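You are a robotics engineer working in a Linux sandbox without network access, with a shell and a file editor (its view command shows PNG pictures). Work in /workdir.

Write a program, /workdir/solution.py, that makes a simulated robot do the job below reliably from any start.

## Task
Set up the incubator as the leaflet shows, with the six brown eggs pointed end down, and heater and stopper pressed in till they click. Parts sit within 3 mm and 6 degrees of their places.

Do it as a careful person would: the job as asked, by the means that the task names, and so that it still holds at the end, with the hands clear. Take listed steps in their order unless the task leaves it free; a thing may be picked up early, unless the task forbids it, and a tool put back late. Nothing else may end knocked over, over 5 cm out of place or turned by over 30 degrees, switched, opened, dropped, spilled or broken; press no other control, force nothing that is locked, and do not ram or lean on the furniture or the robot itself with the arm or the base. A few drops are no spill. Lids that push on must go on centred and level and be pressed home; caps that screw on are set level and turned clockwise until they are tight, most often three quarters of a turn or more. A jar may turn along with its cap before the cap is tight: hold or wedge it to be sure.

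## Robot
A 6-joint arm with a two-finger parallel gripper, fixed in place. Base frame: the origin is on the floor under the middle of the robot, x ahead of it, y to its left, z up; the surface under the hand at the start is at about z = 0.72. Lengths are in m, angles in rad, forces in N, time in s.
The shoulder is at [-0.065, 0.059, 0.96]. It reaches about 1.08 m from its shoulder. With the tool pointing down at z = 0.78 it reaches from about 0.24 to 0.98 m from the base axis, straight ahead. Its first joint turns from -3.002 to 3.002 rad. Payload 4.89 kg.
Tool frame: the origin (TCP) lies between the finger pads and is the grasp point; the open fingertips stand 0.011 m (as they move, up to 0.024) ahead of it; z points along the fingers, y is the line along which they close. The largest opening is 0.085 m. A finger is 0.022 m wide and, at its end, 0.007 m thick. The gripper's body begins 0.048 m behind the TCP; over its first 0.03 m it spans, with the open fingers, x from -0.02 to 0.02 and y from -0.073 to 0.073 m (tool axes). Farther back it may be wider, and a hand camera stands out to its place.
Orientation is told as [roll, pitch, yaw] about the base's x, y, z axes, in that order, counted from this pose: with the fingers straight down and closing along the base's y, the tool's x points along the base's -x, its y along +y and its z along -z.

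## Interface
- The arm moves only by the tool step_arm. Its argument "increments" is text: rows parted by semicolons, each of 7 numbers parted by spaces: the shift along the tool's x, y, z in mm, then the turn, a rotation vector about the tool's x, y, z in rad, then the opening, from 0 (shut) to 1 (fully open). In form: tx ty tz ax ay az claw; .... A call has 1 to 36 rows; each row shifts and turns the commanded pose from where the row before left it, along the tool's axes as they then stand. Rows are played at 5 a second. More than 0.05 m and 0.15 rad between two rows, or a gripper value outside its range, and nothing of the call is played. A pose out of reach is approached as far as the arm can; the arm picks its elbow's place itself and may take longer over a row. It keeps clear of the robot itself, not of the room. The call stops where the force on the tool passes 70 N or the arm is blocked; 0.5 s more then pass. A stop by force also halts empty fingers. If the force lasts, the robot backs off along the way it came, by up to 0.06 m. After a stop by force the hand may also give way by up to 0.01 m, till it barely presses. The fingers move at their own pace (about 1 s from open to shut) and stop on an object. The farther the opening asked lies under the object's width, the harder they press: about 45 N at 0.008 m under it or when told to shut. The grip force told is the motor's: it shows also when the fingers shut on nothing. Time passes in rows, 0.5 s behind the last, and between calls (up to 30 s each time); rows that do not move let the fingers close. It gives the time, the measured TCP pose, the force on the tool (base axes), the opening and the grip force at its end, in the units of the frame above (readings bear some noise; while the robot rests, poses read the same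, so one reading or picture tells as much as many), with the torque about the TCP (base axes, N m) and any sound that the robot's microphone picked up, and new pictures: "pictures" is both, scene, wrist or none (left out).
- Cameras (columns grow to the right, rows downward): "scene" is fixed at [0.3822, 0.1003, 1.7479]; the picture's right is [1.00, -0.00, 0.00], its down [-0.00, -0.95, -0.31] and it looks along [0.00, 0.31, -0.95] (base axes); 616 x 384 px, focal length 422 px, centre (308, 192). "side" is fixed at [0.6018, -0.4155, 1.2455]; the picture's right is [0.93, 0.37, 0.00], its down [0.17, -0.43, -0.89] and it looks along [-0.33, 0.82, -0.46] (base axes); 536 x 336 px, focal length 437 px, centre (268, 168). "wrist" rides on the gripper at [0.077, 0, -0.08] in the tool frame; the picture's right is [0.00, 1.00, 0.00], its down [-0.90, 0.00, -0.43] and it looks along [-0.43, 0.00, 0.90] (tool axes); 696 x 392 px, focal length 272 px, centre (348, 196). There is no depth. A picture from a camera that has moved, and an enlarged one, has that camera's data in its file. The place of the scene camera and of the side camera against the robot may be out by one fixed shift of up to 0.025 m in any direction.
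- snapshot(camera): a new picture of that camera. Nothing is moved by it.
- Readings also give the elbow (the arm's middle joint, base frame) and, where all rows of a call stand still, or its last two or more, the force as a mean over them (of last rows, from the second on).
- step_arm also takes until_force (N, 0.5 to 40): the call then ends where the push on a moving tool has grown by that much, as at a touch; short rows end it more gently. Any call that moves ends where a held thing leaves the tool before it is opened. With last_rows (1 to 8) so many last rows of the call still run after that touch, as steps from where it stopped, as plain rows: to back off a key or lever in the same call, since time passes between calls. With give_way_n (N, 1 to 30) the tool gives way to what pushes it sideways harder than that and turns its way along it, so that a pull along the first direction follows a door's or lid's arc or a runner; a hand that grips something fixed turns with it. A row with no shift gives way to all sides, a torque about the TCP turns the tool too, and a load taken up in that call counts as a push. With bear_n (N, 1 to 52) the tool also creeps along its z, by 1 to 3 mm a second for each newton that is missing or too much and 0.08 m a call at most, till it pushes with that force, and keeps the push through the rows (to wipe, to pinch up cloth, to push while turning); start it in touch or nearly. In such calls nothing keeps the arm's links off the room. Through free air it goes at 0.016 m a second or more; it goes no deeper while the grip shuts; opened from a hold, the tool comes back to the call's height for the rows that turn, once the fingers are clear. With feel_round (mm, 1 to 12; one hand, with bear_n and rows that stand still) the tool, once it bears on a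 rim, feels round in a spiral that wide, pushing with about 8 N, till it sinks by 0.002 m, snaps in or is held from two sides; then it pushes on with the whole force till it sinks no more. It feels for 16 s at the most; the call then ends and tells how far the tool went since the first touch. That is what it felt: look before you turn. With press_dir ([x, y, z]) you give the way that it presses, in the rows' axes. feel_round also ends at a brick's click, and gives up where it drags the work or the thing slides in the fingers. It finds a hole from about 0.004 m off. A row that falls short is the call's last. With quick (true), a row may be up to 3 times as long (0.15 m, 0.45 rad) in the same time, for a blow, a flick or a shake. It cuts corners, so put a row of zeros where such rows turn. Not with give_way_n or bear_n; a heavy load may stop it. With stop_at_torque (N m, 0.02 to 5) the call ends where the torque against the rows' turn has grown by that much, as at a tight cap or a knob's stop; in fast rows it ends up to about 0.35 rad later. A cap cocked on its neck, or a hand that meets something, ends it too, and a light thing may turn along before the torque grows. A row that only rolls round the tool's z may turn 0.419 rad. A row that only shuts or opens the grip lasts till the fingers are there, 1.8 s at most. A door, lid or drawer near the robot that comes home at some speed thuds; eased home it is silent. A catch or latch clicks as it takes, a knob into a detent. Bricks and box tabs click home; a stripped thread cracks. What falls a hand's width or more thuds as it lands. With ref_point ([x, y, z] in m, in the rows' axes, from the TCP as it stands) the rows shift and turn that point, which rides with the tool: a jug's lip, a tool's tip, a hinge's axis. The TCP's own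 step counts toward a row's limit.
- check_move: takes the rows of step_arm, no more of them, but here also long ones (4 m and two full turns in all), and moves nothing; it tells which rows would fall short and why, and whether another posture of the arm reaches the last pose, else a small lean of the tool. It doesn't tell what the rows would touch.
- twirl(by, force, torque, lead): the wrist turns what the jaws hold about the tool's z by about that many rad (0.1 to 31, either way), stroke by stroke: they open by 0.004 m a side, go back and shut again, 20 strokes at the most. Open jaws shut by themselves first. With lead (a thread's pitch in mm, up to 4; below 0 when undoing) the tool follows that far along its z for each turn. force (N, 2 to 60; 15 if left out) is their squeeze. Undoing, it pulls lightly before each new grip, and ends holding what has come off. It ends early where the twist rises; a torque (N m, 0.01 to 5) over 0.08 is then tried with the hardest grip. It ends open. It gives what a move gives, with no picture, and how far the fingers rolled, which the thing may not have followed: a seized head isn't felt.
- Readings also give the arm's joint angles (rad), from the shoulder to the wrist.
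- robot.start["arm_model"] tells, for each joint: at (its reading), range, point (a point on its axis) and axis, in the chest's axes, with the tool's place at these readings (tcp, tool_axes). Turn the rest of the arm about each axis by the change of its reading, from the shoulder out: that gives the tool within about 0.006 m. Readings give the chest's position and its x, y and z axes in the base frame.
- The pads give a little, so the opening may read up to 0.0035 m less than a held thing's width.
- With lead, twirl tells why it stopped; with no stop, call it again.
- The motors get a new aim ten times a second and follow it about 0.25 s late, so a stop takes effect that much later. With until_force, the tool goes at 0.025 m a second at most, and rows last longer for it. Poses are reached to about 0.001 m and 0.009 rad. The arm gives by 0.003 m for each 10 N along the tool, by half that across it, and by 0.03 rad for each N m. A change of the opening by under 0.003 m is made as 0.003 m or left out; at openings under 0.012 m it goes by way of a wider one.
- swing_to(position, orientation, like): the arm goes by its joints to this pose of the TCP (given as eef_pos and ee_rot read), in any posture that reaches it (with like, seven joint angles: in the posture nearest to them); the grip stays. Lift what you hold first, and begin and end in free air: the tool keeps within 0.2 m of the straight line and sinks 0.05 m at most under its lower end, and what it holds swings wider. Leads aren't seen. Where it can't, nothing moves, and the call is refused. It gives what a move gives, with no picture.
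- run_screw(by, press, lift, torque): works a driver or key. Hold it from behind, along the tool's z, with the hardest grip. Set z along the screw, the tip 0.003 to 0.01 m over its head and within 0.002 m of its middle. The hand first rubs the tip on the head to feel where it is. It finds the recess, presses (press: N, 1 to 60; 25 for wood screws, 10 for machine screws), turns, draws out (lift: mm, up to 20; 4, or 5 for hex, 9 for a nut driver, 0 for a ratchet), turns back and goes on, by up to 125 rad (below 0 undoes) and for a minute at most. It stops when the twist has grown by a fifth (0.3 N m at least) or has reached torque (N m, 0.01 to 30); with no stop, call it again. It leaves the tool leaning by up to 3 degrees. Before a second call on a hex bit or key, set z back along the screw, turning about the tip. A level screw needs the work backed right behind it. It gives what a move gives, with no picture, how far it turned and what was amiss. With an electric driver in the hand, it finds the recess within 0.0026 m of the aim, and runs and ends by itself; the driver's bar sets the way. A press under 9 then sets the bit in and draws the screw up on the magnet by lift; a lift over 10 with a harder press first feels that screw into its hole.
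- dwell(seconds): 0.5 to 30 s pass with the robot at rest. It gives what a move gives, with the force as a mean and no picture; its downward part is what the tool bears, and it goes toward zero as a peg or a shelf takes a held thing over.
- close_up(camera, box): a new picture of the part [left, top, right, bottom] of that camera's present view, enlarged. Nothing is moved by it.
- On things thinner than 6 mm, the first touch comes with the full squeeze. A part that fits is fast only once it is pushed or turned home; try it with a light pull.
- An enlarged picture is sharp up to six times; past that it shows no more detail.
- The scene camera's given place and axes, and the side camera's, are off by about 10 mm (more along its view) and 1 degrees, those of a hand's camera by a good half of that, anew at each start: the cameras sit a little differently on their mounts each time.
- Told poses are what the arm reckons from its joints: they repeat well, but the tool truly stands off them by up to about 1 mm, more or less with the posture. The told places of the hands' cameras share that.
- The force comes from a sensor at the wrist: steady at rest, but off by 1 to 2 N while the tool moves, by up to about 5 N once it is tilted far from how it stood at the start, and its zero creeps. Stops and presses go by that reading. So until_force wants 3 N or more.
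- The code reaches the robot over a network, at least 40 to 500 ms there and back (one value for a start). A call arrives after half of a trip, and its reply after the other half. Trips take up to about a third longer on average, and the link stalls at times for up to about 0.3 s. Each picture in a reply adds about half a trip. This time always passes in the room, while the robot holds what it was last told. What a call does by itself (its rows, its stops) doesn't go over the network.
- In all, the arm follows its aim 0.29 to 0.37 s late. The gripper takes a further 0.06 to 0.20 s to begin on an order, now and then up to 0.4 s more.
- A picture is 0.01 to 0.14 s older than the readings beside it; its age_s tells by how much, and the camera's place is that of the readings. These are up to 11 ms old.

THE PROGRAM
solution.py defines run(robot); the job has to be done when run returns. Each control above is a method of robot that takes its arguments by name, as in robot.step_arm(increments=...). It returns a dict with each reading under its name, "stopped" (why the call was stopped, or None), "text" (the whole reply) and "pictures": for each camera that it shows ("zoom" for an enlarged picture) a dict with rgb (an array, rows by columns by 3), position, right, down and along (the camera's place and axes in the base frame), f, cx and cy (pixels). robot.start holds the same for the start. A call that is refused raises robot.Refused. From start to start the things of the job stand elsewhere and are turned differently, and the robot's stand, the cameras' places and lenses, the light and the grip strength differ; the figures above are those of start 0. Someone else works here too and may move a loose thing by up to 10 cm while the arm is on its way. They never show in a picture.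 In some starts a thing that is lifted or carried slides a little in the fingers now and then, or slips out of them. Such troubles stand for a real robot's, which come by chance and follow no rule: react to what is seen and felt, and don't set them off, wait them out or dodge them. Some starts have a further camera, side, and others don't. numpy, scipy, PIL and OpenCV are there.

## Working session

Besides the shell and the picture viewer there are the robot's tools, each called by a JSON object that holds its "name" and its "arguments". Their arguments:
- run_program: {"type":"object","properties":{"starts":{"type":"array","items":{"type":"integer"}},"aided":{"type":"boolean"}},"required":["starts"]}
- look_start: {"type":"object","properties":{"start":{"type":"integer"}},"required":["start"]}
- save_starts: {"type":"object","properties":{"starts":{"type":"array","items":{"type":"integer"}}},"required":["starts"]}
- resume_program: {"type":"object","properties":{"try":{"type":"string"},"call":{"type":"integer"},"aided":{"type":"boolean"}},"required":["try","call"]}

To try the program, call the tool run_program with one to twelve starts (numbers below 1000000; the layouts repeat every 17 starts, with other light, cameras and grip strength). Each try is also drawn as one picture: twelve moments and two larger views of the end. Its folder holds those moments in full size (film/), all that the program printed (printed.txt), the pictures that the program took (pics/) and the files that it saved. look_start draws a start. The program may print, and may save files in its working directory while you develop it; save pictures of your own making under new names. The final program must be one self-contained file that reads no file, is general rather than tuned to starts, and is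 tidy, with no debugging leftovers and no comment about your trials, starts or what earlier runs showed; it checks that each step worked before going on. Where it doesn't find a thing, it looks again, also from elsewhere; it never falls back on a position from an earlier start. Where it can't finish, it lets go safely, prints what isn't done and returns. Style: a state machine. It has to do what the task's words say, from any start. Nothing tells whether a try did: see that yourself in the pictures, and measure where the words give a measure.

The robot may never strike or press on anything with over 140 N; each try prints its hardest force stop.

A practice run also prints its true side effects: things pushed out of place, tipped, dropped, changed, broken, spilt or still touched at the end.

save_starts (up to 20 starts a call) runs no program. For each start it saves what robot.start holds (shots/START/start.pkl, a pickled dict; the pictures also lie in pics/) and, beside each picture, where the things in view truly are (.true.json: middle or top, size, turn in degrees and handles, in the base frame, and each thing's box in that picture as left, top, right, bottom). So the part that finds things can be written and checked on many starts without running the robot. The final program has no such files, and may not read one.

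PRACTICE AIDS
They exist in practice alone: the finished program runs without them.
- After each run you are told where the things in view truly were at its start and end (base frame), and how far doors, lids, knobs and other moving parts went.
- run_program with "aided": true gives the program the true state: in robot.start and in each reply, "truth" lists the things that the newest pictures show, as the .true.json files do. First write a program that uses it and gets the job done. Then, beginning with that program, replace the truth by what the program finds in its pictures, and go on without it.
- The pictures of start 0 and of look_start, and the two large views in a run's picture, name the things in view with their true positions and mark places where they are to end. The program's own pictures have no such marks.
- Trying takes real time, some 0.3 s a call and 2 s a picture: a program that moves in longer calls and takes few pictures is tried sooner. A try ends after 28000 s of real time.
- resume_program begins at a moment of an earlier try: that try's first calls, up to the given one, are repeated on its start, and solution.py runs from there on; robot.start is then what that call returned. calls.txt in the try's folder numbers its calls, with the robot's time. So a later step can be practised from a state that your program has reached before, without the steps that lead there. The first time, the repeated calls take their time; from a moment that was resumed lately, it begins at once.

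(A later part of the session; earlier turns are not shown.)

{"name": "run_program", "arguments": {"starts": [111,117], "aided": true}}

```text
start 111: the program ran to its end; ended at 1946 s after 1212 calls; force stops 0; side effects: none; picture: runs/035_start111/film.png
truly, at the start (base frame, m): incubator base middle [0.592, 0.448, 0.744], turned -45.0 degrees; blue water pot middle [0.431, 0.353, 0.73], turned 46.0 degrees; blue water pot middle [0.5, 0.31, 0.73], turned 34.0 degrees; stem thermometer middle [0.421, 0.462, 0.743], turned 37.0 degrees; brown egg middle [0.539, 0.226, 0.747], turned -166.0 degrees; brown egg middle [0.661, 0.302, 0.755], turned -45.0 degrees; clear dome middle [0.497, 0.655, 0.77], turned -46.0 degrees; brown egg middle [0.708, 0.255, 0.755], turned -45.0 degrees; brown egg middle [0.684, 0.087, 0.747], turned -54.0 degrees; white egg carrier middle [0.815, 0.358, 0.74], turned -45.0 degrees; brown egg middle [0.831, 0.189, 0.747], turned -127.0 degrees; black drive shaft middle [0.462, 0.48, 0.761], turned -45.0 degrees; brown egg middle [0.617, 0.151, 0.747], turned -88.0 degrees; yellow heater middle [0.264, 0.504, 0.736], turned -44.0 degrees; blue filler stopper middle [0.352, 0.453, 0.731], turned 132.0 degrees; incubator parts board middle [0.382, 0.521, 0.743], turned -45.0 degrees
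truly, at the end (base frame, m): incubator base middle [0.592, 0.448, 0.744], turned -45.0 degrees; blue water pot middle [0.639, 0.428, 0.742], turned -45.0 degrees; blue water pot middle [0.573, 0.495, 0.742], turned -45.0 degrees; stem thermometer middle [0.418, 0.46, 0.743], turned 37.0 degrees; brown egg middle [0.55, 0.443, 0.79], turned -148.0 degrees; brown egg middle [0.789, 0.306, 0.747], turned -99.0 degrees; clear dome middle [0.497, 0.655, 0.77], turned -46.0 degrees; brown egg middle [0.721, 0.374, 0.747], turned -22.0 degrees; brown egg middle [0.52, 0.292, 0.747], turned 85.0 degrees; white egg carrier middle [0.608, 0.46, 0.777], turned -44.0 degrees; brown egg middle [0.666, 0.477, 0.787], turned -94.0 degrees; black drive shaft middle [0.607, 0.461, 0.771], turned -45.0 degrees; brown egg middle [0.651, 0.418, 0.785], turned -12.0 degrees; yellow heater middle [0.264, 0.504, 0.736], turned -44.0 degrees; blue filler stopper middle [0.352, 0.453, 0.731], turned 132.0 degrees; wooden egg stand middle [0.684, 0.232, 0.732], turned -45.0 degrees
 the part has slipped out of the fingers
the egg has slid 6 mm in the fingers
the egg has slid 4 mm in the fingers
!! fake base move egg
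the egg has slid 5 mm in the fingers
insert: the base is not where it was
insert: the base is not where it was
the egg does not go in
the egg has slid 5 mm in the fingers
insert: the base is not where it was
insert: the base is not where it was
insert: the base is not where it was
the egg does not go in
the egg has slid 6 mm in the fingers
insert: the base is not where it was
insert: the base is not where it was
insert: the base is not where it was
the egg does not go in
the egg has slid 4 mm in the fingers
insert: the base is not where it was
insert: the base is not where it was
insert: the base is not where it was
the egg does not go in
the egg has slid 5 mm in the fingers
insert: the base is not where it was
insert: the base is not where it was
insert: the base is not where it was
the egg does not go in
the egg has slid 5 mm in the fingers
insert: the base is not where it was
insert: the base is not where it was
insert: the base is not where it was
the egg does not go in
the egg has slid 4 mm in the fingers
insert: the base is not where it was
insert: the base is not where it was
insert: the base is not where it was
the egg does not go in
the egg has slid 4 mm in the fingers
insert: the base is not where it was
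insert: the base is not where it was
insert: the base is not where it was
the egg does not go in
the egg has slid 4 mm in the fingers
insert: the base is not where it was
insert: the base is not where it was
insert: the base is not where it was
the egg has slid 5 mm in the fingers
the egg does not go in
the egg has slid 5 mm in the fingers
insert: the base is not where it was
insert: the base is not where it was
insert: the base is not where it was
the egg does not go in
the egg has slid 5 mm in the fingers
insert: the base is not where it was
insert: the base is not where it was
insert: the base is not where it was
the egg does not go in
the egg has slid 4 mm in the fingers
insert: the base is not where it was
insert: the base is not where it was
insert: the base is not where it was
the egg does not go in
giving up: too many tries at egg 4
not done: egg, dome, heater, thermometer, stopper
TRUTH [('base', 0), ('pot', 0), ('pot', 0), ('thermometer', 90), ('egg', 4), ('egg', 0), ('dome', 0), ('egg', 0), ('egg', 0), ('carrier', 3), ('egg', 3), ('shaft', 3), ('egg', 4), ('heater', 0), ('stopper', 60), ('stand', 0)]

start 117: the program ran to its end; ended at 1480 s after 964 calls; force stops 0; side effects: none; picture: runs/035_start117/film.png
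truly, at the start (base frame, m): incubator base middle [0.415, 0.554, 0.744], turned -45.0 degrees; blue water pot middle [0.217, 0.47, 0.73], turned -122.0 degrees; blue water pot middle [0.308, 0.434, 0.73], turned 37.0 degrees; stem thermometer middle [0.562, 0.649, 0.737], turned 48.0 degrees; brown egg middle [0.368, 0.337, 0.747], turned -22.0 degrees; brown egg middle [0.484, 0.408, 0.755], turned -45.0 degrees; clear dome middle [0.326, 0.783, 0.77], turned -45.0 degrees; brown egg middle [0.531, 0.361, 0.755], turned -45.0 degrees; brown egg middle [0.499, 0.2, 0.747], turned 166.0 degrees; white egg carrier middle [0.648, 0.45, 0.74], turned -40.0 degrees; brown egg middle [0.628, 0.266, 0.747], turned 6.0 degrees; black drive shaft middle [0.285, 0.586, 0.761], turned -45.0 degrees; brown egg middle [0.424, 0.281, 0.747], turned -84.0 degrees; yellow heater middle [0.185, 0.605, 0.742], turned -121.0 degrees; blue filler stopper middle [0.227, 0.653, 0.736], turned 20.0 degrees; wooden egg stand middle [0.508, 0.338, 0.732], turned -45.0 degrees
truly, at the end (base frame, m): incubator base middle [0.415, 0.553, 0.744], turned -46.0 degrees; blue water pot middle [0.395, 0.601, 0.742], turned -46.0 degrees; blue water pot middle [0.463, 0.532, 0.742], turned -45.0 degrees; stem thermometer middle [0.562, 0.649, 0.737], turned 48.0 degrees; brown egg middle [0.345, 0.398, 0.747], turned -68.0 degrees; brown egg middle [0.627, 0.398, 0.747], turned -52.0 degrees; clear dome middle [0.326, 0.783, 0.77], turned -45.0 degrees; brown egg middle [0.542, 0.483, 0.74], turned -25.0 degrees; brown egg middle [0.369, 0.555, 0.787], turned -155.0 degrees; white egg carrier middle [0.428, 0.569, 0.777], turned 14.0 degrees; brown egg middle [0.486, 0.583, 0.79], turned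 47.0 degrees; black drive shaft middle [0.428, 0.568, 0.771], turned -46.0 degrees; brown egg middle [0.386, 0.612, 0.785], turned -30.0 degrees; yellow heater middle [0.185, 0.605, 0.742], turned -121.0 degrees; blue filler stopper middle [0.227, 0.653, 0.736], turned 20.0 degrees; wooden egg stand middle [0.508, 0.338, 0.732], turned -45.0 degrees
!! fake base move water pot
insert: the base is not where it was
!! drop hover egg carrier
carry: the part has slipped out of the fingers
!! fake base move egg
insert: the base is not where it was
insert: the base is not where it was
insert: the base is not where it was
the egg does not go in
insert: the base is not where it was
insert: the base is not where it was
insert: the base is not where it was
the egg does not go in
insert: the base is not where it was
insert: the base is not where it was
insert: the base is not where it was
the egg does not go in
insert: the base is not where it was
insert: the base is not where it was
insert: the base is not where it was
the egg does not go in
insert: the base is not where it was
insert: the base is not where it was
insert: the base is not where it was
the egg does not go in
insert: the base is not where it was
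insert: the base is not where it was
insert: the base is not where it was
the egg does not go in
insert: the base is not where it was
insert: the base is not where it was
insert: the base is not where it was
the egg does not go in
the egg does not go in
something has changed near the egg
the egg does not go in
something has changed near the egg
the egg does not go in
giving up: too many tries at egg 4
not done: egg, dome, heater, thermometer, stopper
TRUTH [('base', 0), ('pot', 0), ('pot', 0), ('thermometer', 90), ('egg', 0), ('egg', 0), ('dome', 0), ('egg', 81), ('egg', 3), ('carrier', 3), ('egg', 3), ('shaft', 3), ('egg', 3), ('heater', 0), ('stopper', 0), ('stand', 0)]
```

```bash
cd /workdir && ls runs | tail -8 && wc -l src/* && cat mk.sh sab.sh dev/sub.py
```

```text
033_start108
033_start3
034_start109
034_start110
034_start115
034_start116
035_start111
035_start117
  175 src/1_geometry.py
  229 src/2_parts.py
  195 src/3_hand.py
  280 src/4_vision.py
  131 src/5_search.py
  245 src/6_bench.py
  236 src/7_planner.py
  527 src/8_job.py
 2018 total
#!/bin/sh
# mk.sh [final]
cd /workdir; cat src/[0-9]*.py > solution.py; [ "$1" = final ] || cat dev/hook.py >> solution.py; python3 -m py_compile solution.py && wc -l solution.py
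#!/bin/sh
cd /workdir; ./mk.sh; echo "_SAB=$1" >> solution.py; cat dev/sab.py >> solution.py; python3 -m py_compile solution.py
def sub(f,a,b):
    f=f if '/' in f else __import__('glob').glob(f'/workdir/src/{f}_*.py')[0]
    s=open(f).read(); assert s.count(a)==1,(f,a,s.count(a)); open(f,'w').write(s.replace(a,b))
```

```bash
cd /workdir && cat src/8_job.py
```

```text
# ------------------------------------------------------------------- the state machine

class State(Enum):
    FIND_BASE = auto()
    CALIBRATE = auto()
    SURVEY = auto()
    CHOOSE = auto()
    INSPECT = auto()
    GRASP = auto()
    SET_ASIDE = auto()
    CARRY = auto()
    INSERT = auto()
    VERIFY = auto()
    PRESS = auto()
    TURN_DIAL = auto()
    REVIEW = auto()
    RECOVER = auto()
    ABANDON = auto()
    FINISH = auto()
    DONE = auto()


class Trouble(Exception):
    """A move did not go as planned."""


class GiveUp(Exception):
    """The job cannot be finished."""


class Job:
    """One method for each state; each returns the state that follows."""

    def __init__(self, robot):
        self.robot = robot
        self.hand = Hand(robot)
        self.eye = Eye(robot, self.hand)
        self.bench = self.planner = None
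        self.tries = Counter()
        self.step = self.thing = self.hold = self.load = self.seat = None
        self.views = []             # close-ups of the part in work, the first of them from above
        self.calibrated = self.stock_is_fresh = self.review_due = False

    def run(self):
        state = State.FIND_BASE
        while state is not State.DONE:
            try:
                state = getattr(self, state.name.lower())()
            except (Trouble, self.robot.Refused) as trouble:
                print(f"{state.name.lower()}: {trouble}")
                self.tries["troubles"] += 1
                state = State.RECOVER if self.tries["troubles"] < 40 else State.ABANDON
            except GiveUp as reason:
                print(f"giving up: {reason}")
                state = State.ABANDON

    def count(self, what, most):
        """Count a try and return how many went before it."""
        self.tries[what] += 1
        if self.tries[what] > most:
            raise GiveUp(f"too many {what}")
        return self.tries[what] - 1

    # moving and looking

    def go(self, *stops, **options):
        motion = self.hand.move(*stops, **options)
        if motion is not Motion.ARRIVED:
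            raise Trouble(motion.value)

    def travel(self, goal, *onward):
        """Go up, across and, feeling for anything in the way, down to a pose.

        Nothing moves, and False is returned, if the way there or to the onward poses is out of reach.
        """
        carried = (self.thing, self.load.held) if self.load else ()
        way = self.planner.route(self.hand.aim, goal, max(self.hand.asked, self.hand.opening), *carried)
        if not self.hand.can_reach(*way, goal, *onward):
            return False
        self.go(*way)
        if norm(place(goal) - place(way[-1])) > 1:
            self.go(goal, step=10, until_force=10)
        return True

    def bar(self, tool):
        """Keep the planner from choosing a pose that the arm cannot get to."""
        self.count("poses out of reach", 80)
        self.planner.barred.append(tool)

    def look_from(self, point, distance, heading=None, slant=0.0, lean=0.0):
        """Point the camera at a spot; where the arm cannot do that, from more nearly above or from aside."""
        heading = self.hand.arm.heading(point) if heading is None else heading
        if not self.load:
            self.hand.asked = FULL_OPENING
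        for aside, less in product((0, 30, -30), (0, 10, 20, 30)):
            tool = self.eye.looking_at(point, distance, heading + aside, slant - less, lean - less)
            if self.travel(self.planner.within_reach(tool, FULL_OPENING)):
                return
        raise Trouble(Motion.SHORT.value)

    def look_down_on(self, thing):
        distance = 170 + thing.part.solid.radius
        self.look_from(thing.middle, distance, slant=np.degrees(thing.part.solid.radius / distance) - 7)

    def look_round(self, things, swivels):
        """For each of some things, close-ups from some sides."""
        middle = np.mean([thing.middle for thing in things], axis=0)
        distance = 190 + max(norm(thing.middle - middle) + thing.part.solid.radius for thing in things)
        views = []
        for swivel in swivels:
            self.look_from(middle, distance, self.hand.arm.heading(middle) + swivel, slant=45, lean=10)
            views.append([self.close_up(thing.part, thing.at) for thing in things])
        return [list(each) for each in zip(*views)]

    def snapshot(self):
        view = self.eye.snapshot()
        if self.load:
            view.hand.append((self.thing.part.solid, self.hand.pose @ self.load.held))
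        return view

    def close_up(self, part, at, margin=10.0):
        corners = apply(at, part.solid.corners)
        return self.eye.close_up(np.vstack([corners + offset for offset in margin * np.vstack([np.eye(3), -np.eye(3)])]))

    def distance(self, point):
        return norm(point - place(self.hand.pose))

    def holding(self):
        return self.hand.squeeze > 2 and abs(self.hand.opening - self.hold.grip.width + 1) < 4

    # finding the way about

    def find_base(self):
        """Take the likeliest yellow ring in the cameras' views, go there and make sure of it."""
        attempt = self.count("searches for the base", 6)
        if attempt:
            heading = self.hand.arm.heading(place(self.hand.pose)) + (35 if attempt % 4 in (1, 0) else -35) * attempt
            self.go(self.eye.looking_at(np.array([550 * cos(heading), 550 * sin(heading), TABLE_HEIGHT]), 430, heading))
        scene = self.robot.snapshot(camera="scene")["pictures"]["scene"]
        table = shift(z=TABLE_HEIGHT)
        finds = [find for view in (View(scene, told_frame(scene)), self.eye.snapshot())
                 for find in islice(Chart([view], table, (-300, 1050), (-800, 1000), USUAL_WOOD).candidates(BASE), 1)]
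        if not finds:
            return State.FIND_BASE
        self.set_base(max(finds, key=lambda find: find[0])[1][0])
        self.look_from(self.bench.base.middle, 330)
        view = self.eye.snapshot()
        chart = Chart([view], self.bench.frame, (-250, 250), (-250, 250), USUAL_WOOD)
        for _, guesses in islice(chart.candidates(BASE), 2):
            fit = refit(BASE, variants(BASE, guesses[0]), [view], leeway((15, 15, 15), (0.5, 0.5, 5)), 12)
            if fit.support > FAIR_SUPPORT:
                self.set_base(pose((*place(fit.at)[:2], TABLE_HEIGHT)) @ turn(z=yaw(fit.at)))
                return State.CALIBRATE
        return State.FIND_BASE

    def set_base(self, at):
        self.bench = Bench(at)
        self.planner = Planner(self.hand.arm, self.bench)

    def calibrate(self):
        """Measure the base and the camera's true mount together, from four sides."""
        guess = self.bench.base.at
        middle, views = apply(guess, (0, -15, 30)), []
        for swivel, slant, lean in ((0, 12, 0), (0, 38, 22), (70, -8, -18), (-70, -8, -18)):
            self.look_from(middle, 300, self.hand.arm.heading(middle) + swivel, slant, lean)
            views.append(self.close_up(BASE, guess))
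        fits, belief = [], leeway((20, 20, 8), (0.2, 0.2, 10))
        for along in (0, -7, 7, -14, 14):
            fit = Fit(guess, mount=self.eye.mount @ shift(z=along))
            for reach in (28, 3):
                fit = fit_edges(BASE, fit.at, views, belief, reach, mount=fit.mount)
            fits.append(fit)
        fit = best_of(fits)
        fit = best_of([fit, fit_edges(BASE, fit.at @ turn(z=180), views, belief, 3, mount=fit.mount)])
        if fit.support < 0.75:
            return State.FIND_BASE
        self.eye.mount = fit.mount
        self.set_base(fit.at)
        self.calibrated = True
        return State.SURVEY

    def survey(self):
        """Look over the whole table, each time from other places, and take stock."""
        bench, held = self.bench, self.thing if self.load else None
        across = (-50, 10, -100)[self.count("surveys", 40) % 3]
        spots = [apply(bench.frame, (along, across, 0)) for along in (170, -30, -230, -430)]
        views = []
        for spot in spots if self.distance(spots[0]) < self.distance(spots[-1]) else spots[::-1]:
            self.look_from(spot, 360, yaw(bench.frame))
            views.append(self.snapshot())
        if bench.outline is None:
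            bench.learn_table(views)
        else:
            bench.find_base_again(views)
        bench.take_stock(views, held)
        self.stock_is_fresh = True
        return State.CARRY if self.load else State.CHOOSE

    def choose(self):
        """The leaflet's first step that is not done, and a loose part for it."""
        bench = self.bench
        if self.review_due:
            return State.REVIEW
        if not bench.steps_left():
            return State.FINISH
        self.step = bench.steps_left()[0]
        part = self.step.part
        self.count(f"tries at {part.name} {len(bench.of_kind(part, seated=True)) + 1}", 12)
        loose = bench.of_kind(part, seated=False)
        if not loose:
            print(f"no {part.name} is to be seen")
            bench.upset.add(part)
            return State.SURVEY
        self.thing = min(loose, key=lambda thing: (self.tries[thing] // 2, not bench.over_base(thing.middle),
                                                   tilt(thing.at) < 45, bench.inset(thing.middle)))
        self.tries[self.thing] += 1
        return State.INSPECT

    def lose_sight(self):
        """Forget the part in work, which is not where it should be, and search for it."""
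        print(f"the {self.thing.part.name} is not where it was")
        self.bench.things.remove(self.thing)
        if self.stock_is_fresh or self.bench.over_base(self.thing.middle):
            self.bench.upset.add(self.thing.part)
        return State.SURVEY

    # taking a part

    def inspect(self):
        """Measure the part, from the sides too unless it plainly stands upright, and choose how to take it."""
        bench, thing, part = self.bench, self.thing, self.thing.part
        self.look_down_on(thing)
        whole = self.snapshot()
        if not self.stock_is_fresh and bench.shows_stranger(whole, thing.middle):
            print(f"something has changed near the {part.name}")
            return State.SURVEY
        self.views = [self.close_up(part, thing.at, margin=14)]
        guesses = bench.guesses(thing, whole)
        fit = bench.identify(thing, guesses, self.views)
        if fit.support < FAIR_SUPPORT:
            return self.lose_sight()
        thing.at = fit.at
        if fit.support < 0.8 or tilt(thing.at) > 3 or part in bench.upset or bench.over_base(thing.middle):
            self.views += self.look_round([thing], (-50, 50))[0]
            fit = bench.identify(thing, [rested(part, thing.at, bench.rests(part)), *guesses], self.views)
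            if fit.support < FAIR_SUPPORT:
                return self.lose_sight()
            thing.at = fit.at
        if bench.sits(thing):
            return self.finish_seating()
        return self.choose_hold()

    def choose_hold(self):
        """A hold that serves for the seat or, failing that, one in which the part can be laid down better."""
        planner, thing = self.planner, self.thing
        self.hold = (planner.hold_for_seat(thing, self.step) or planner.hold_for_turning(thing, self.step)
                     or planner.hold_for_turning(thing, None))
        if self.hold is None:
            print(f"found no way to take the {thing.part.name}")
            planner.barred = []
            return State.SURVEY
        return State.GRASP

    def grasp(self):
        """Go near, look once more, go in, close the fingers and lift."""
        thing, hold, hand, part = self.thing, self.hold, self.hand, self.thing.part
        tool = thing.at @ hold.tool
        hand.asked = hold.opening
        if not self.travel(backed(tool), tool, raised(tool, 50)):
            self.bar(tool)
            return self.choose_hold()
        near_view = self.close_up(part, thing.at)
        fit = self.bench.measure(thing, [*self.views, near_view])
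        check = fit_edges(part, fit.at, [near_view], RESTING, 2, self.bench.bodies(thing))
        if check.seen > 0.2 and check.support < FAIR_SUPPORT:
            return self.lose_sight()
        thing.at = fit.at
        self.reach_for(thing.at @ hold.tool)
        hand.grip(hold.grip.width - hold.grip.squeeze)
        self.stock_is_fresh = thing.clicked = False
        if not self.holding():
            raise Trouble(f"the fingers did not close on the {part.name}")
        self.load, hand.sounds = Load(part, hold, inv(hand.pose) @ thing.at), []
        self.go(raised(hand.aim, 30), step=5)
        return State.CARRY

    def reach_for(self, tool):
        """Bring the open fingers round the part in work, by touch."""
        hand = self.hand
        if hand.move(tool, step=3.5, until_force=5) is not Motion.ARRIVED:
            if self.distance(place(tool)) > 3:
                self.planner.barred.append(tool)
                raise Trouble(f"the fingers met something at the {self.thing.part.name}")
            tool = raised(hand.pose, 1)
        hand.centre(tool)

    def check_load(self):
        """Make sure that the part is still in the fingers; tell whether it has slid in them."""
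        if not self.holding():
            raise Trouble(Motion.LOST.value)
        view = self.close_up(self.thing.part, self.hand.pose @ self.load.held, margin=8)
        slide = self.load.follow(view, self.hand.pose)
        if slide > 4:
            print(f"the {self.thing.part.name} has slid {slide:.0f} mm in the fingers")
        return slide > 4

    def lower(self, tool, heights, force):
        """Lower the tool through some heights above a pose, till it touches; tell the height reached."""
        lag = pose(place(self.hand.aim) - place(self.hand.pose))
        motion = self.hand.follow([raised(lag @ tool, height) for height in heights], until_force=force)
        if motion in (Motion.LOST, Motion.SHORT):
            raise Trouble(motion.value)
        return self.hand.pose[2, 3] - tool[2, 3]

    def let_go(self):
        hand = self.hand
        self.thing.at, self.load = hand.pose @ self.load.held, None
        hand.grip(self.hold.grip.width + 8)
        self.go(backed(hand.aim), step=8)

    def set_aside(self):
        """Lay the part down on the table, to take it up anew."""
        thing, grip = self.thing, self.hold.grip
        self.check_load()
        _, at = self.planner.spare_place(thing, self.load.held, grip, self.step)
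        if at is None:
            _, at = self.planner.spare_place(thing, self.load.held, grip)
        if at is None:
            raise GiveUp(f"no room to lay the {thing.part.name} down")
        tool = at @ inv(self.load.held)
        if not self.travel(raised(tool, 15), tool, backed(tool)):
            self.bar(tool)
            return State.SET_ASIDE
        self.lower(tool, np.arange(13, -10, -1.0), 4)
        self.let_go()
        return State.CHOOSE

    # setting it in

    @property
    def goal(self):
        return self.bench.seat_pose(self.step, self.seat)

    def carry(self):
        """Choose a seat and take the part over it."""
        step, held = self.step, self.load.held
        _, self.seat = self.planner.best_seat(self.thing, held, self.hold.grip, step)
        if self.seat is None:
            return State.SET_ASIDE
        tool = self.goal @ inv(held)
        if not self.travel(raised(tool, step.depth + HOVER), tool, backed(tool)):
            self.bar(tool)
            return State.CARRY
        return State.INSERT

    def track_host(self):
        """Look where the base and the part's host stand as seen from here."""
        views, held = [self.snapshot()], self.thing if self.load else None
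        if self.bench.track(self.bench.base, views, held):
            raise Trouble("the base is not where it was")
        if self.step.host not in (BASE, SHAFT):
            self.bench.track(self.bench.host(self.step), views, held)

    def insert(self):
        """Line the part up with its seat by sight, lower it in by touch and let go."""
        step, hand, load = self.step, self.hand, self.load
        if self.check_load():
            self.count("slides", 60)
            return State.CARRY
        if load.insertions == 3:
            print(f"the {step.part.name} does not go in")
            return State.SET_ASIDE
        load.insertions += 1
        self.track_host()
        tool = self.goal @ inv(load.held)
        stop = min(self.planner.lowest_release(self.thing, self.goal, load.held, self.hold.grip.width + 8), step.depth - 3)
        if hand.move(raised(tool, step.depth + 4), step=5, until_force=6) is Motion.ARRIVED:
            hand.centre(raised(tool, step.depth + 4), place(load.held))
            height = self.lower(tool, descent(step.depth, stop or -1.0), 6)
            entered = height < stop + 2.5
            if not entered and step.part is not EGG:
                hand.feel_round(3, 5)
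                entered = hand.pose[2, 3] - tool[2, 3] < max(stop + 2.5, min(step.depth - 2.5, 8))
            if entered and self.holding():
                self.let_go()
                return State.VERIFY
        elif self.holding() and hand.pose[2, 3] - tool[2, 3] > step.depth + 10:
            self.bench.upset.add(step.part)
            raise Trouble(f"something is in the way of the {step.part.name}")
        if not self.holding():
            raise Trouble(Motion.LOST.value)
        self.go(raised(hand.aim, tool[2, 3] + step.depth + 8 - hand.aim[2, 3]), raised(tool, step.depth + HOVER), step=6)
        return State.INSERT

    def verify(self):
        """See from two places that the part sits in its seat."""
        thing, part = self.thing, self.thing.part
        near_view = self.close_up(part, thing.at)
        self.look_down_on(thing)
        self.track_host()
        self.views = [self.close_up(part, thing.at), near_view]
        fit = settle(part, [self.bench.as_if_seated(thing)], self.views, 5, self.bench.bodies(thing), [thing.at])
        if fit.support > GOOD_SUPPORT:
            thing.at = fit.at
            if self.bench.sits(thing):
                return self.finish_seating()
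        print(f"the {part.name} does not seem to sit well")
        return State.CHOOSE

    def finish_seating(self):
        """What is left to do for a part that is seen in its seat."""
        bench, thing, step = self.bench, self.thing, self.step
        thing.clicked = thing.clicked or self.hand.heard_click()
        if step.clicks and not thing.clicked:
            return State.PRESS
        if thing.part is THERMOMETER and abs(self.dial_error()) > 2.5:
            return State.TURN_DIAL
        thing.seated, thing.host, self.planner.barred, self.hand.sounds = True, bench.host(step), [], []
        self.review_due = bool(step.reviews) and step not in bench.steps_left()
        return State.CHOOSE

    def press(self):
        """Press the part down with the shut fingertips, harder and harder, till it clicks."""
        hand, thing = self.hand, self.thing
        earlier = self.count(f"presses on the {thing.part.name}", 6)
        tool = self.planner.from_above(apply(thing.at, thing.part.solid.top(UPRIGHT) * UP), 0, thing)
        hand.grip(0)
        if not self.travel(raised(tool, 10)):
            raise Trouble(Motion.SHORT.value)
        hand.centre(raised(tool, 5))
        self.lower(tool, np.arange(4, -5, -1.0), 4)
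        for force in (12, 20, 28, 36, 44, 52):
            hand.bear(force)
            if hand.heard_click():
                break
        else:
            # It takes the hardest press and sits flush: its click has gone unheard.
            thing.clicked = earlier > 0 and self.bench.misfit(thing)[0][2] < 0.7
        self.go(raised(tool, 5), step=3)
        self.go(backed(tool))
        return State.VERIFY

    def dial_error(self):
        """The turn that brings the thermometer's dial to stand as in the leaflet."""
        heading = dial_heading(self.views[0], self.thing.at)
        if heading is None:
            raise Trouble("the dial cannot be read")
        return wrap(yaw(self.bench.base.at) - heading)

    def turn_dial(self):
        """Turn the thermometer in its hole."""
        hand, thing, angle = self.hand, self.thing, self.dial_error()
        self.count("turns of the dial", 10)
        width, point = thing.part.grips[0].width, apply(thing.at, 61 * UP)
        first = pose(point + tip_length(width) * UP) @ turn(z=hand.arm.heading(point) - angle / 2) @ DOWN
        hand.asked = width + 12
        if not self.travel(backed(first, 25)):
            raise Trouble(Motion.SHORT.value)
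        self.reach_for(first)
        hand.grip(width - 3)
        self.go(hand.aim @ turn(z=-angle))
        hand.grip(width + 12)
        self.go(backed(hand.aim), step=8)
        return State.VERIFY

    def review(self):
        """Look from three sides at the work of the last steps; what sits badly is to be done again."""
        bench = self.bench
        self.count("reviews", 10)
        things = [thing for part in self.step.reviews for thing in bench.of_kind(part, seated=True)]
        host_views, *views = self.look_round([bench.host(self.step), *things], (-60, 0, 60))
        bench.track(bench.host(self.step), host_views)
        faulty = []
        for thing, each in zip(things, views):
            middle = pose(thing.middle)
            flipped = [middle @ turn(y=180) @ inv(middle) @ thing.at] * (thing.part is EGG)
            fit = bench.identify(thing, [rested(thing.part, thing.at, (UPRIGHT,)), *flipped], each)
            if fit.support > FAIR_SUPPORT:
                thing.at = fit.at
            if fit.support < FAIR_SUPPORT or not bench.sits(thing):
                faulty.append(thing)
        for thing in faulty:
            print(f"the {thing.part.name} does not seem to sit well")
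            thing.seated = False
        self.review_due = False
        return State.CHOOSE

    # getting clear

    def recover(self):
        """Get clear, with the part if it is still held, and look round."""
        hand = self.hand
        if self.load and self.holding():
            hand.move(raised(hand.aim, 60), step=8)
        else:
            if self.load:
                self.bench.things.remove(self.thing)
                self.bench.upset.add(self.thing.part)
            self.load = None
            hand.grip(max(hand.opening + 8, self.hold.opening if self.hold else 0))
            hand.move(backed(hand.aim), step=8)
        return State.SURVEY if self.calibrated else State.FIND_BASE

    def abandon(self):
        """Put down what is held, raise the hand and say what is not done."""
        hand = self.hand
        with suppress(Trouble, GiveUp, self.robot.Refused):
            if self.load:
                self.set_aside()
        with suppress(Trouble, self.robot.Refused):
            if self.load:
                hand.move(raised(hand.aim, -300), step=10, until_force=4)
                self.let_go()
            hand.move(raised(hand.aim, 100), step=15)
        print("not done:", ", ".join(step.part.name for step in (self.bench.steps_left() if self.bench else STEPS)))
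        return State.DONE

    def finish(self):
        self.look_from(self.bench.base.middle, 380, slant=20)
        print("the incubator is set up")
        return State.DONE


def run(robot):
    Job(robot).run()
```

```bash
cd /workdir && cat src/6_bench.py
```

```text
# ----------------------------------------------------------------- what stands where

TABLE_HEIGHT = 720.0
USUAL_WOOD = (0.16, -0.39, 5.0)
WORK_AREA = ((-560, 430), (-300, 370))      # round the incubator base, in its own axes
SEARCH_ORDER = (LEAFLET, CARRIER, DOME, HOOP, HEATER, POT, STOPPER, EGG, THERMOMETER, BOARD, STAND, SHAFT)
MOST_OFFSET, MOST_TILT, MOST_TWIST = 3.0, 4.0, 5.0      # of a part that counts as seated


class Bench:
    """The table and the things on it."""

    def __init__(self, base):
        self.base = Thing(BASE, base, seated=True)
        self.things = [self.base]
        self.frame = levelled(base)
        self.wood = USUAL_WOOD
        self.outline = None
        self.upset = set()          # the parts of which one has fallen or gone missing

    # the state of the job

    def of_kind(self, part, seated):
        return [thing for thing in self.things if thing.part is part and thing.seated == seated]

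    def steps_left(self):
        return [step for step in STEPS if len(self.of_kind(step.part, seated=True)) < step.part.count]

    def host(self, step):
        return self.of_kind(step.host, seated=True)[0]

    def seat_pose(self, step, seat):
        return levelled(self.host(step).at) @ seat

    def free_seats(self, step, but=None):
        """The seats, in the host's frame, that no thing takes up and that keep the host best in balance."""
        host = levelled(self.host(step).at)
        others = [apply(inv(host), thing.middle)[:2] for thing in self.things if thing.part is step.part and thing is not but]
        taken = [any(norm(place(seat)[:2] - spot) < 1.8 * step.part.solid.corners[:, 0].max() for spot in others)
                 for seat in step.seats] if step.part.count > 1 else [False]
        weight = sum((place(seat) for seat, full in zip(step.seats, taken) if full), np.zeros(3))
        free = [(norm((weight + place(seat))[:2]), seat) for seat, full in zip(step.seats, taken) if not full]
        return [seat for imbalance, seat in free if imbalance < min(each for each, _ in free) + 20]

    def nearest_seat(self, thing):
        step = STEP_OF[thing.part]
        return min((self.seat_pose(step, seat) for seat in step.seats), key=lambda at: norm(place(at) - place(thing.at)))

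    def as_if_seated(self, thing):
        return pose(place(self.nearest_seat(thing))) @ turn(z=yaw(thing.at))

    def misfit(self, thing):
        """A thing's offset, tilt and twist against its nearest seat."""
        middle, period = thing.part.solid.middle, thing.part.period
        error = inv(self.nearest_seat(thing)) @ thing.at
        return apply(error, middle) - middle, tilt(error), wrap(yaw(error), period) if period else 0.0

    def sits(self, thing):
        """Whether a thing is in its seat, or only wants a press to be."""
        step = STEP_OF[thing.part]
        if not self.of_kind(step.host, seated=True):
            return False
        offset, leaning, twist = self.misfit(thing)
        if step.clicks and not thing.clicked:
            return norm(offset[:2]) < MOST_OFFSET and offset[2] < step.depth - 2 and leaning < 2 * MOST_TILT
        slack = 3 if step.host is CARRIER and self.free_seats(step) else 1      # a carrier tips until it is full
        return norm(offset) < slack * MOST_OFFSET and leaning < slack * MOST_TILT and abs(twist) < MOST_TWIST

    # room

    def bodies(self, *but):
        return [thing.body for thing in self.things if thing not in but]

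    def gaps(self, points, *but):
        """How far the points stay from the table and from each thing near them."""
        gaps = [points[:, 2].min() - self.frame[2, 3]]
        for solid, at in self.bodies(*but):
            local = (points - place(at)) @ at[:3, :3]
            near = local[((local - solid.middle) ** 2).sum(1) < (solid.radius + 40) ** 2]
            if len(near):
                gaps.append(solid.distance(near).min())
        return np.array(gaps)

    def room(self, points, *but):
        """How far each point lies from the nearest thing."""
        return np.min([solid.distance(apply(inv(at), points)) for solid, at in self.bodies(*but)], axis=0)

    def inset(self, point):
        """How far a point lies inside the table's edge."""
        return cv2.pointPolygonTest(self.outline, tuple(map(float, apply(inv(self.frame), point)[:2])), True)

    def over_base(self, point):
        return BASE.solid.distance(apply(inv(self.base.at), [point]) * (1, 1, 0) + 5 * UP)[0] < 0

    # keeping track

    def carry_along(self, host, at):
        """Give a thing a new pose, along with all that sits in it."""
        change, host.at = at @ inv(host.at), at
        for thing in self.things:
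            if thing.host is host:
                self.carry_along(thing, change @ thing.at)

    def track(self, thing, views, *but):
        """Bring a seated thing's pose up to date; tell whether the views show that it has gone."""
        others = self.bodies(thing, *but)
        if thing.part is CARRIER:
            fit, least = refit(CARRIER, [thing.at, levelled(thing.at)], views, ROCKING, 6, others), 0.35
        else:
            fit, least = refit(thing.part, [thing.at], views, STANDING_STILL, 4, others), GOOD_SUPPORT
        if fit.seen > 0.2 and fit.support > least:
            self.carry_along(thing, fit.at)
        return fit.seen > 0.25 and fit.support < 0.35

    def learn_table(self, views):
        """Take the wood's colour and the table's outline from views all over it."""
        chart = Chart(views, self.frame, *WORK_AREA, self.wood)
        points = apply(self.frame, chart.grid[::4, ::4].reshape(-1, 3))
        seen = np.vstack([view.sample(shades(view), view.project(points)[None])[0][view.shows(view.project(points))]
                          for view in views])
        for tolerance in (0.2, 0.08):
            self.wood = np.median(seen[norm((seen - self.wood)[:, :2], axis=1) < tolerance], axis=0)
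        wooden = Chart(views, self.frame, *WORK_AREA, self.wood).layer("wood", 0) > 0.6
        _, labels, stats, _ = cv2.connectedComponentsWithStats(
            cv2.morphologyEx(np.uint8(wooden), cv2.MORPH_OPEN, np.ones((3, 3), np.uint8)))
        top = labels == 1 + stats[1:, cv2.CC_STAT_AREA].argmax()
        self.outline = cv2.convexHull(np.float32(chart.grid[top][:, :2]))

    def find_base_again(self, views):
        """Follow the base, with all that is in it, if somebody has moved it."""
        def fit_at(guess, belief, reach):
            riders = [(thing.part.solid, guess @ inv(self.base.at) @ thing.at) for thing in self.things if thing.host]
            return refit(BASE, [guess], views, belief, reach, riders)

        still = fit_at(self.base.at, STANDING_STILL, 3)
        if still.support > GOOD_SUPPORT:
            return
        chart = Chart(views, self.frame, (-260, 260), (-260, 260), self.wood)
        for _, (spot,) in islice(chart.candidates(BASE), 1):
            fit = best_of(fit_at(spot @ turn(z=yaw(self.base.at) - yaw(spot) + twist), SHIFTED, 12)
                          for twist in range(-60, 61, 6))
            if fit.support > max(GOOD_SUPPORT, still.support + 0.15):
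                self.carry_along(self.base, fit.at)

    def rests(self, part):
        return part.rests + part.upsets * (part in self.upset)

    def take_stock(self, views, held=None):
        """Find afresh all that stands on the table, and in the base what has gone missing."""
        self.things = [thing for thing in self.things if thing.seated or thing is held or self.over_base(thing.middle)]
        chart = Chart(views, self.frame, *WORK_AREA, self.wood)
        corners = (self.outline[:, 0] - chart.grid[0, 0, :2]) / Chart.PITCH
        on_table = grown(silhouette(chart.grid.shape[1::-1], [corners]), 25 / Chart.PITCH)
        for thing in self.things:
            if thing is not held:
                chart.claim(thing)
        for part in SEARCH_ORDER:
            wanted = part.count - sum(thing.part is part for thing in self.things)
            if not wanted:
                continue
            finds = self._finds(chart, part, wanted + 3, on_table, held)
            if part in self.upset:
                finds += self._finds_in_base(views, part, held)
            for _, thing in sorted(finds, key=lambda find: -find[0]):
                others = [other for other in self.things if other.part is part and other is not held]
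                if wanted and all(norm(thing.middle - other.middle) > 0.9 * part.solid.radius for other in others):
                    self.things.append(thing)
                    wanted -= 1
                    if part.colour != "pale":
                        chart.claim(thing)

    def _finds(self, chart, part, count, allowed, held):
        finds = []
        for score, guesses in islice(chart.candidates(part, self.rests(part), allowed), count):
            starts = [start for guess in guesses for start in variants(part, guess)]
            fit = settle(part, starts, chart.views, 8, self.bodies(held), guesses[:part is HEATER])
            support = fit.support * min(1.0, fit.seen / 0.3)
            if support > FAIR_SUPPORT or score > 0.6:
                finds.append((score + support, Thing(part, fit.at if support > FAIR_SUPPORT else guesses[0])))
        return finds

    def _finds_in_base(self, views, part, held):
        """Search the base level by level, from its floor to the top of what it holds."""
        finds = []
        top = max(thing.part.solid.top(thing.at) for thing in self.things if thing.seated) - self.frame[2, 3]
        for floor in np.arange(12, top, 14):
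            chart = Chart(views, raised(self.base.at, floor), (-160, 160), (-200, 160), self.wood)
            for thing in self.things:
                if thing.part.colour == part.colour and thing is not held:
                    chart.claim(thing, margin=1)
            inside = BASE.solid.distance(chart.grid.reshape(-1, 3) + 5 * UP).reshape(chart.grid.shape[:2]) < 15
            finds += self._finds(chart, part, 1, inside, held)
        return finds

    def chart_round(self, view, point, half, floor=0.0):
        return Chart([view], self.frame @ pose(apply(inv(self.frame), point) * (1, 1, 0) + floor * UP),
                     (-half, half), (-half, half), self.wood)

    def shows_stranger(self, view, point):
        """Whether something that is not accounted for stands near this point."""
        chart = self.chart_round(view, point, 75)
        for thing in self.things:
            if thing.part.colour != "pale":
                chart.claim(thing, margin=6)
        strange = np.max([chart.layer(colour, 15) for colour in ("yellow", "blue", "brown", "white")], axis=0) > 0.7
        strange = cv2.morphologyEx(np.uint8(strange), cv2.MORPH_OPEN, np.ones((7, 7), np.uint8))
        return sum(self.inset(spot) > 10 for spot in apply(chart.frame, chart.grid[strange > 0])) > 60

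    def guesses(self, thing, view):
        """The ways in which a loose thing may rest, going by a view of it from above."""
        part, rests = thing.part, self.rests(thing.part)
        guesses = [rested(part, thing.at, rests)]
        floor = max(0.0, part.solid.bottom(thing.at) - self.frame[2, 3])
        if len(rests) > 1:
            chart = self.chart_round(view, thing.middle, part.solid.radius + 30, floor)
            near = norm(chart.grid, axis=2) < 15
            guesses += [guess for _, found in islice(chart.candidates(part, rests, near), 1) for guess in found]
        if self.over_base(thing.middle) and self.of_kind(STEP_OF[part].host, seated=True):
            guesses.append(self.as_if_seated(thing))
        guesses = [start for guess in guesses for start in variants(part, guess)]
        if part in self.upset:      # its bulk shows best, so it may point any way from there
            bulk = part.grips[0].height * UP
            laid = [turn(z=heading) @ rest for rest in rests if 45 < tilt(rest) < 135 for heading in range(0, 360, 20)]
            guesses += [shift(*(apply(thing.at, bulk) - apply(at, bulk))[:2], self.frame[2, 3] + floor) @ at for at in laid]
        return guesses

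    def sunk(self, part, at):
        """How deep a part in this pose reaches into the table."""
        lowest = min(apply(at, part.solid.corners), key=lambda corner: corner[2])
        return max(0.0, self.frame[2, 3] - lowest[2]) * (self.inset(lowest) > 0)

    def identify(self, thing, guesses, views):
        """Fit a thing to close-ups; it counts as upside down or sunk into the table only on good grounds."""
        part, others = thing.part, self.bodies(thing)
        groups = [[guess for guess in guesses if low <= tilt(guess) < high] for low, high in ((0, 45), (45, 135), (135, 181))]
        fits = [settle(part, group, views, 9, others, [thing.at, *group * (part in self.upset)])
                for group in groups if group]
        return best_of(fits, lambda fit: 0.08 * (tilt(fit.at) > 135) + 0.03 * max(0.0, self.sunk(part, fit.at) - 3))

    def measure(self, thing, views):
        """Refine the pose of a thing that is known well."""
        guess = rested(thing.part, thing.at, self.rests(thing.part))
        return settle(thing.part, [guess], views, 5, self.bodies(thing), [thing.at])
```

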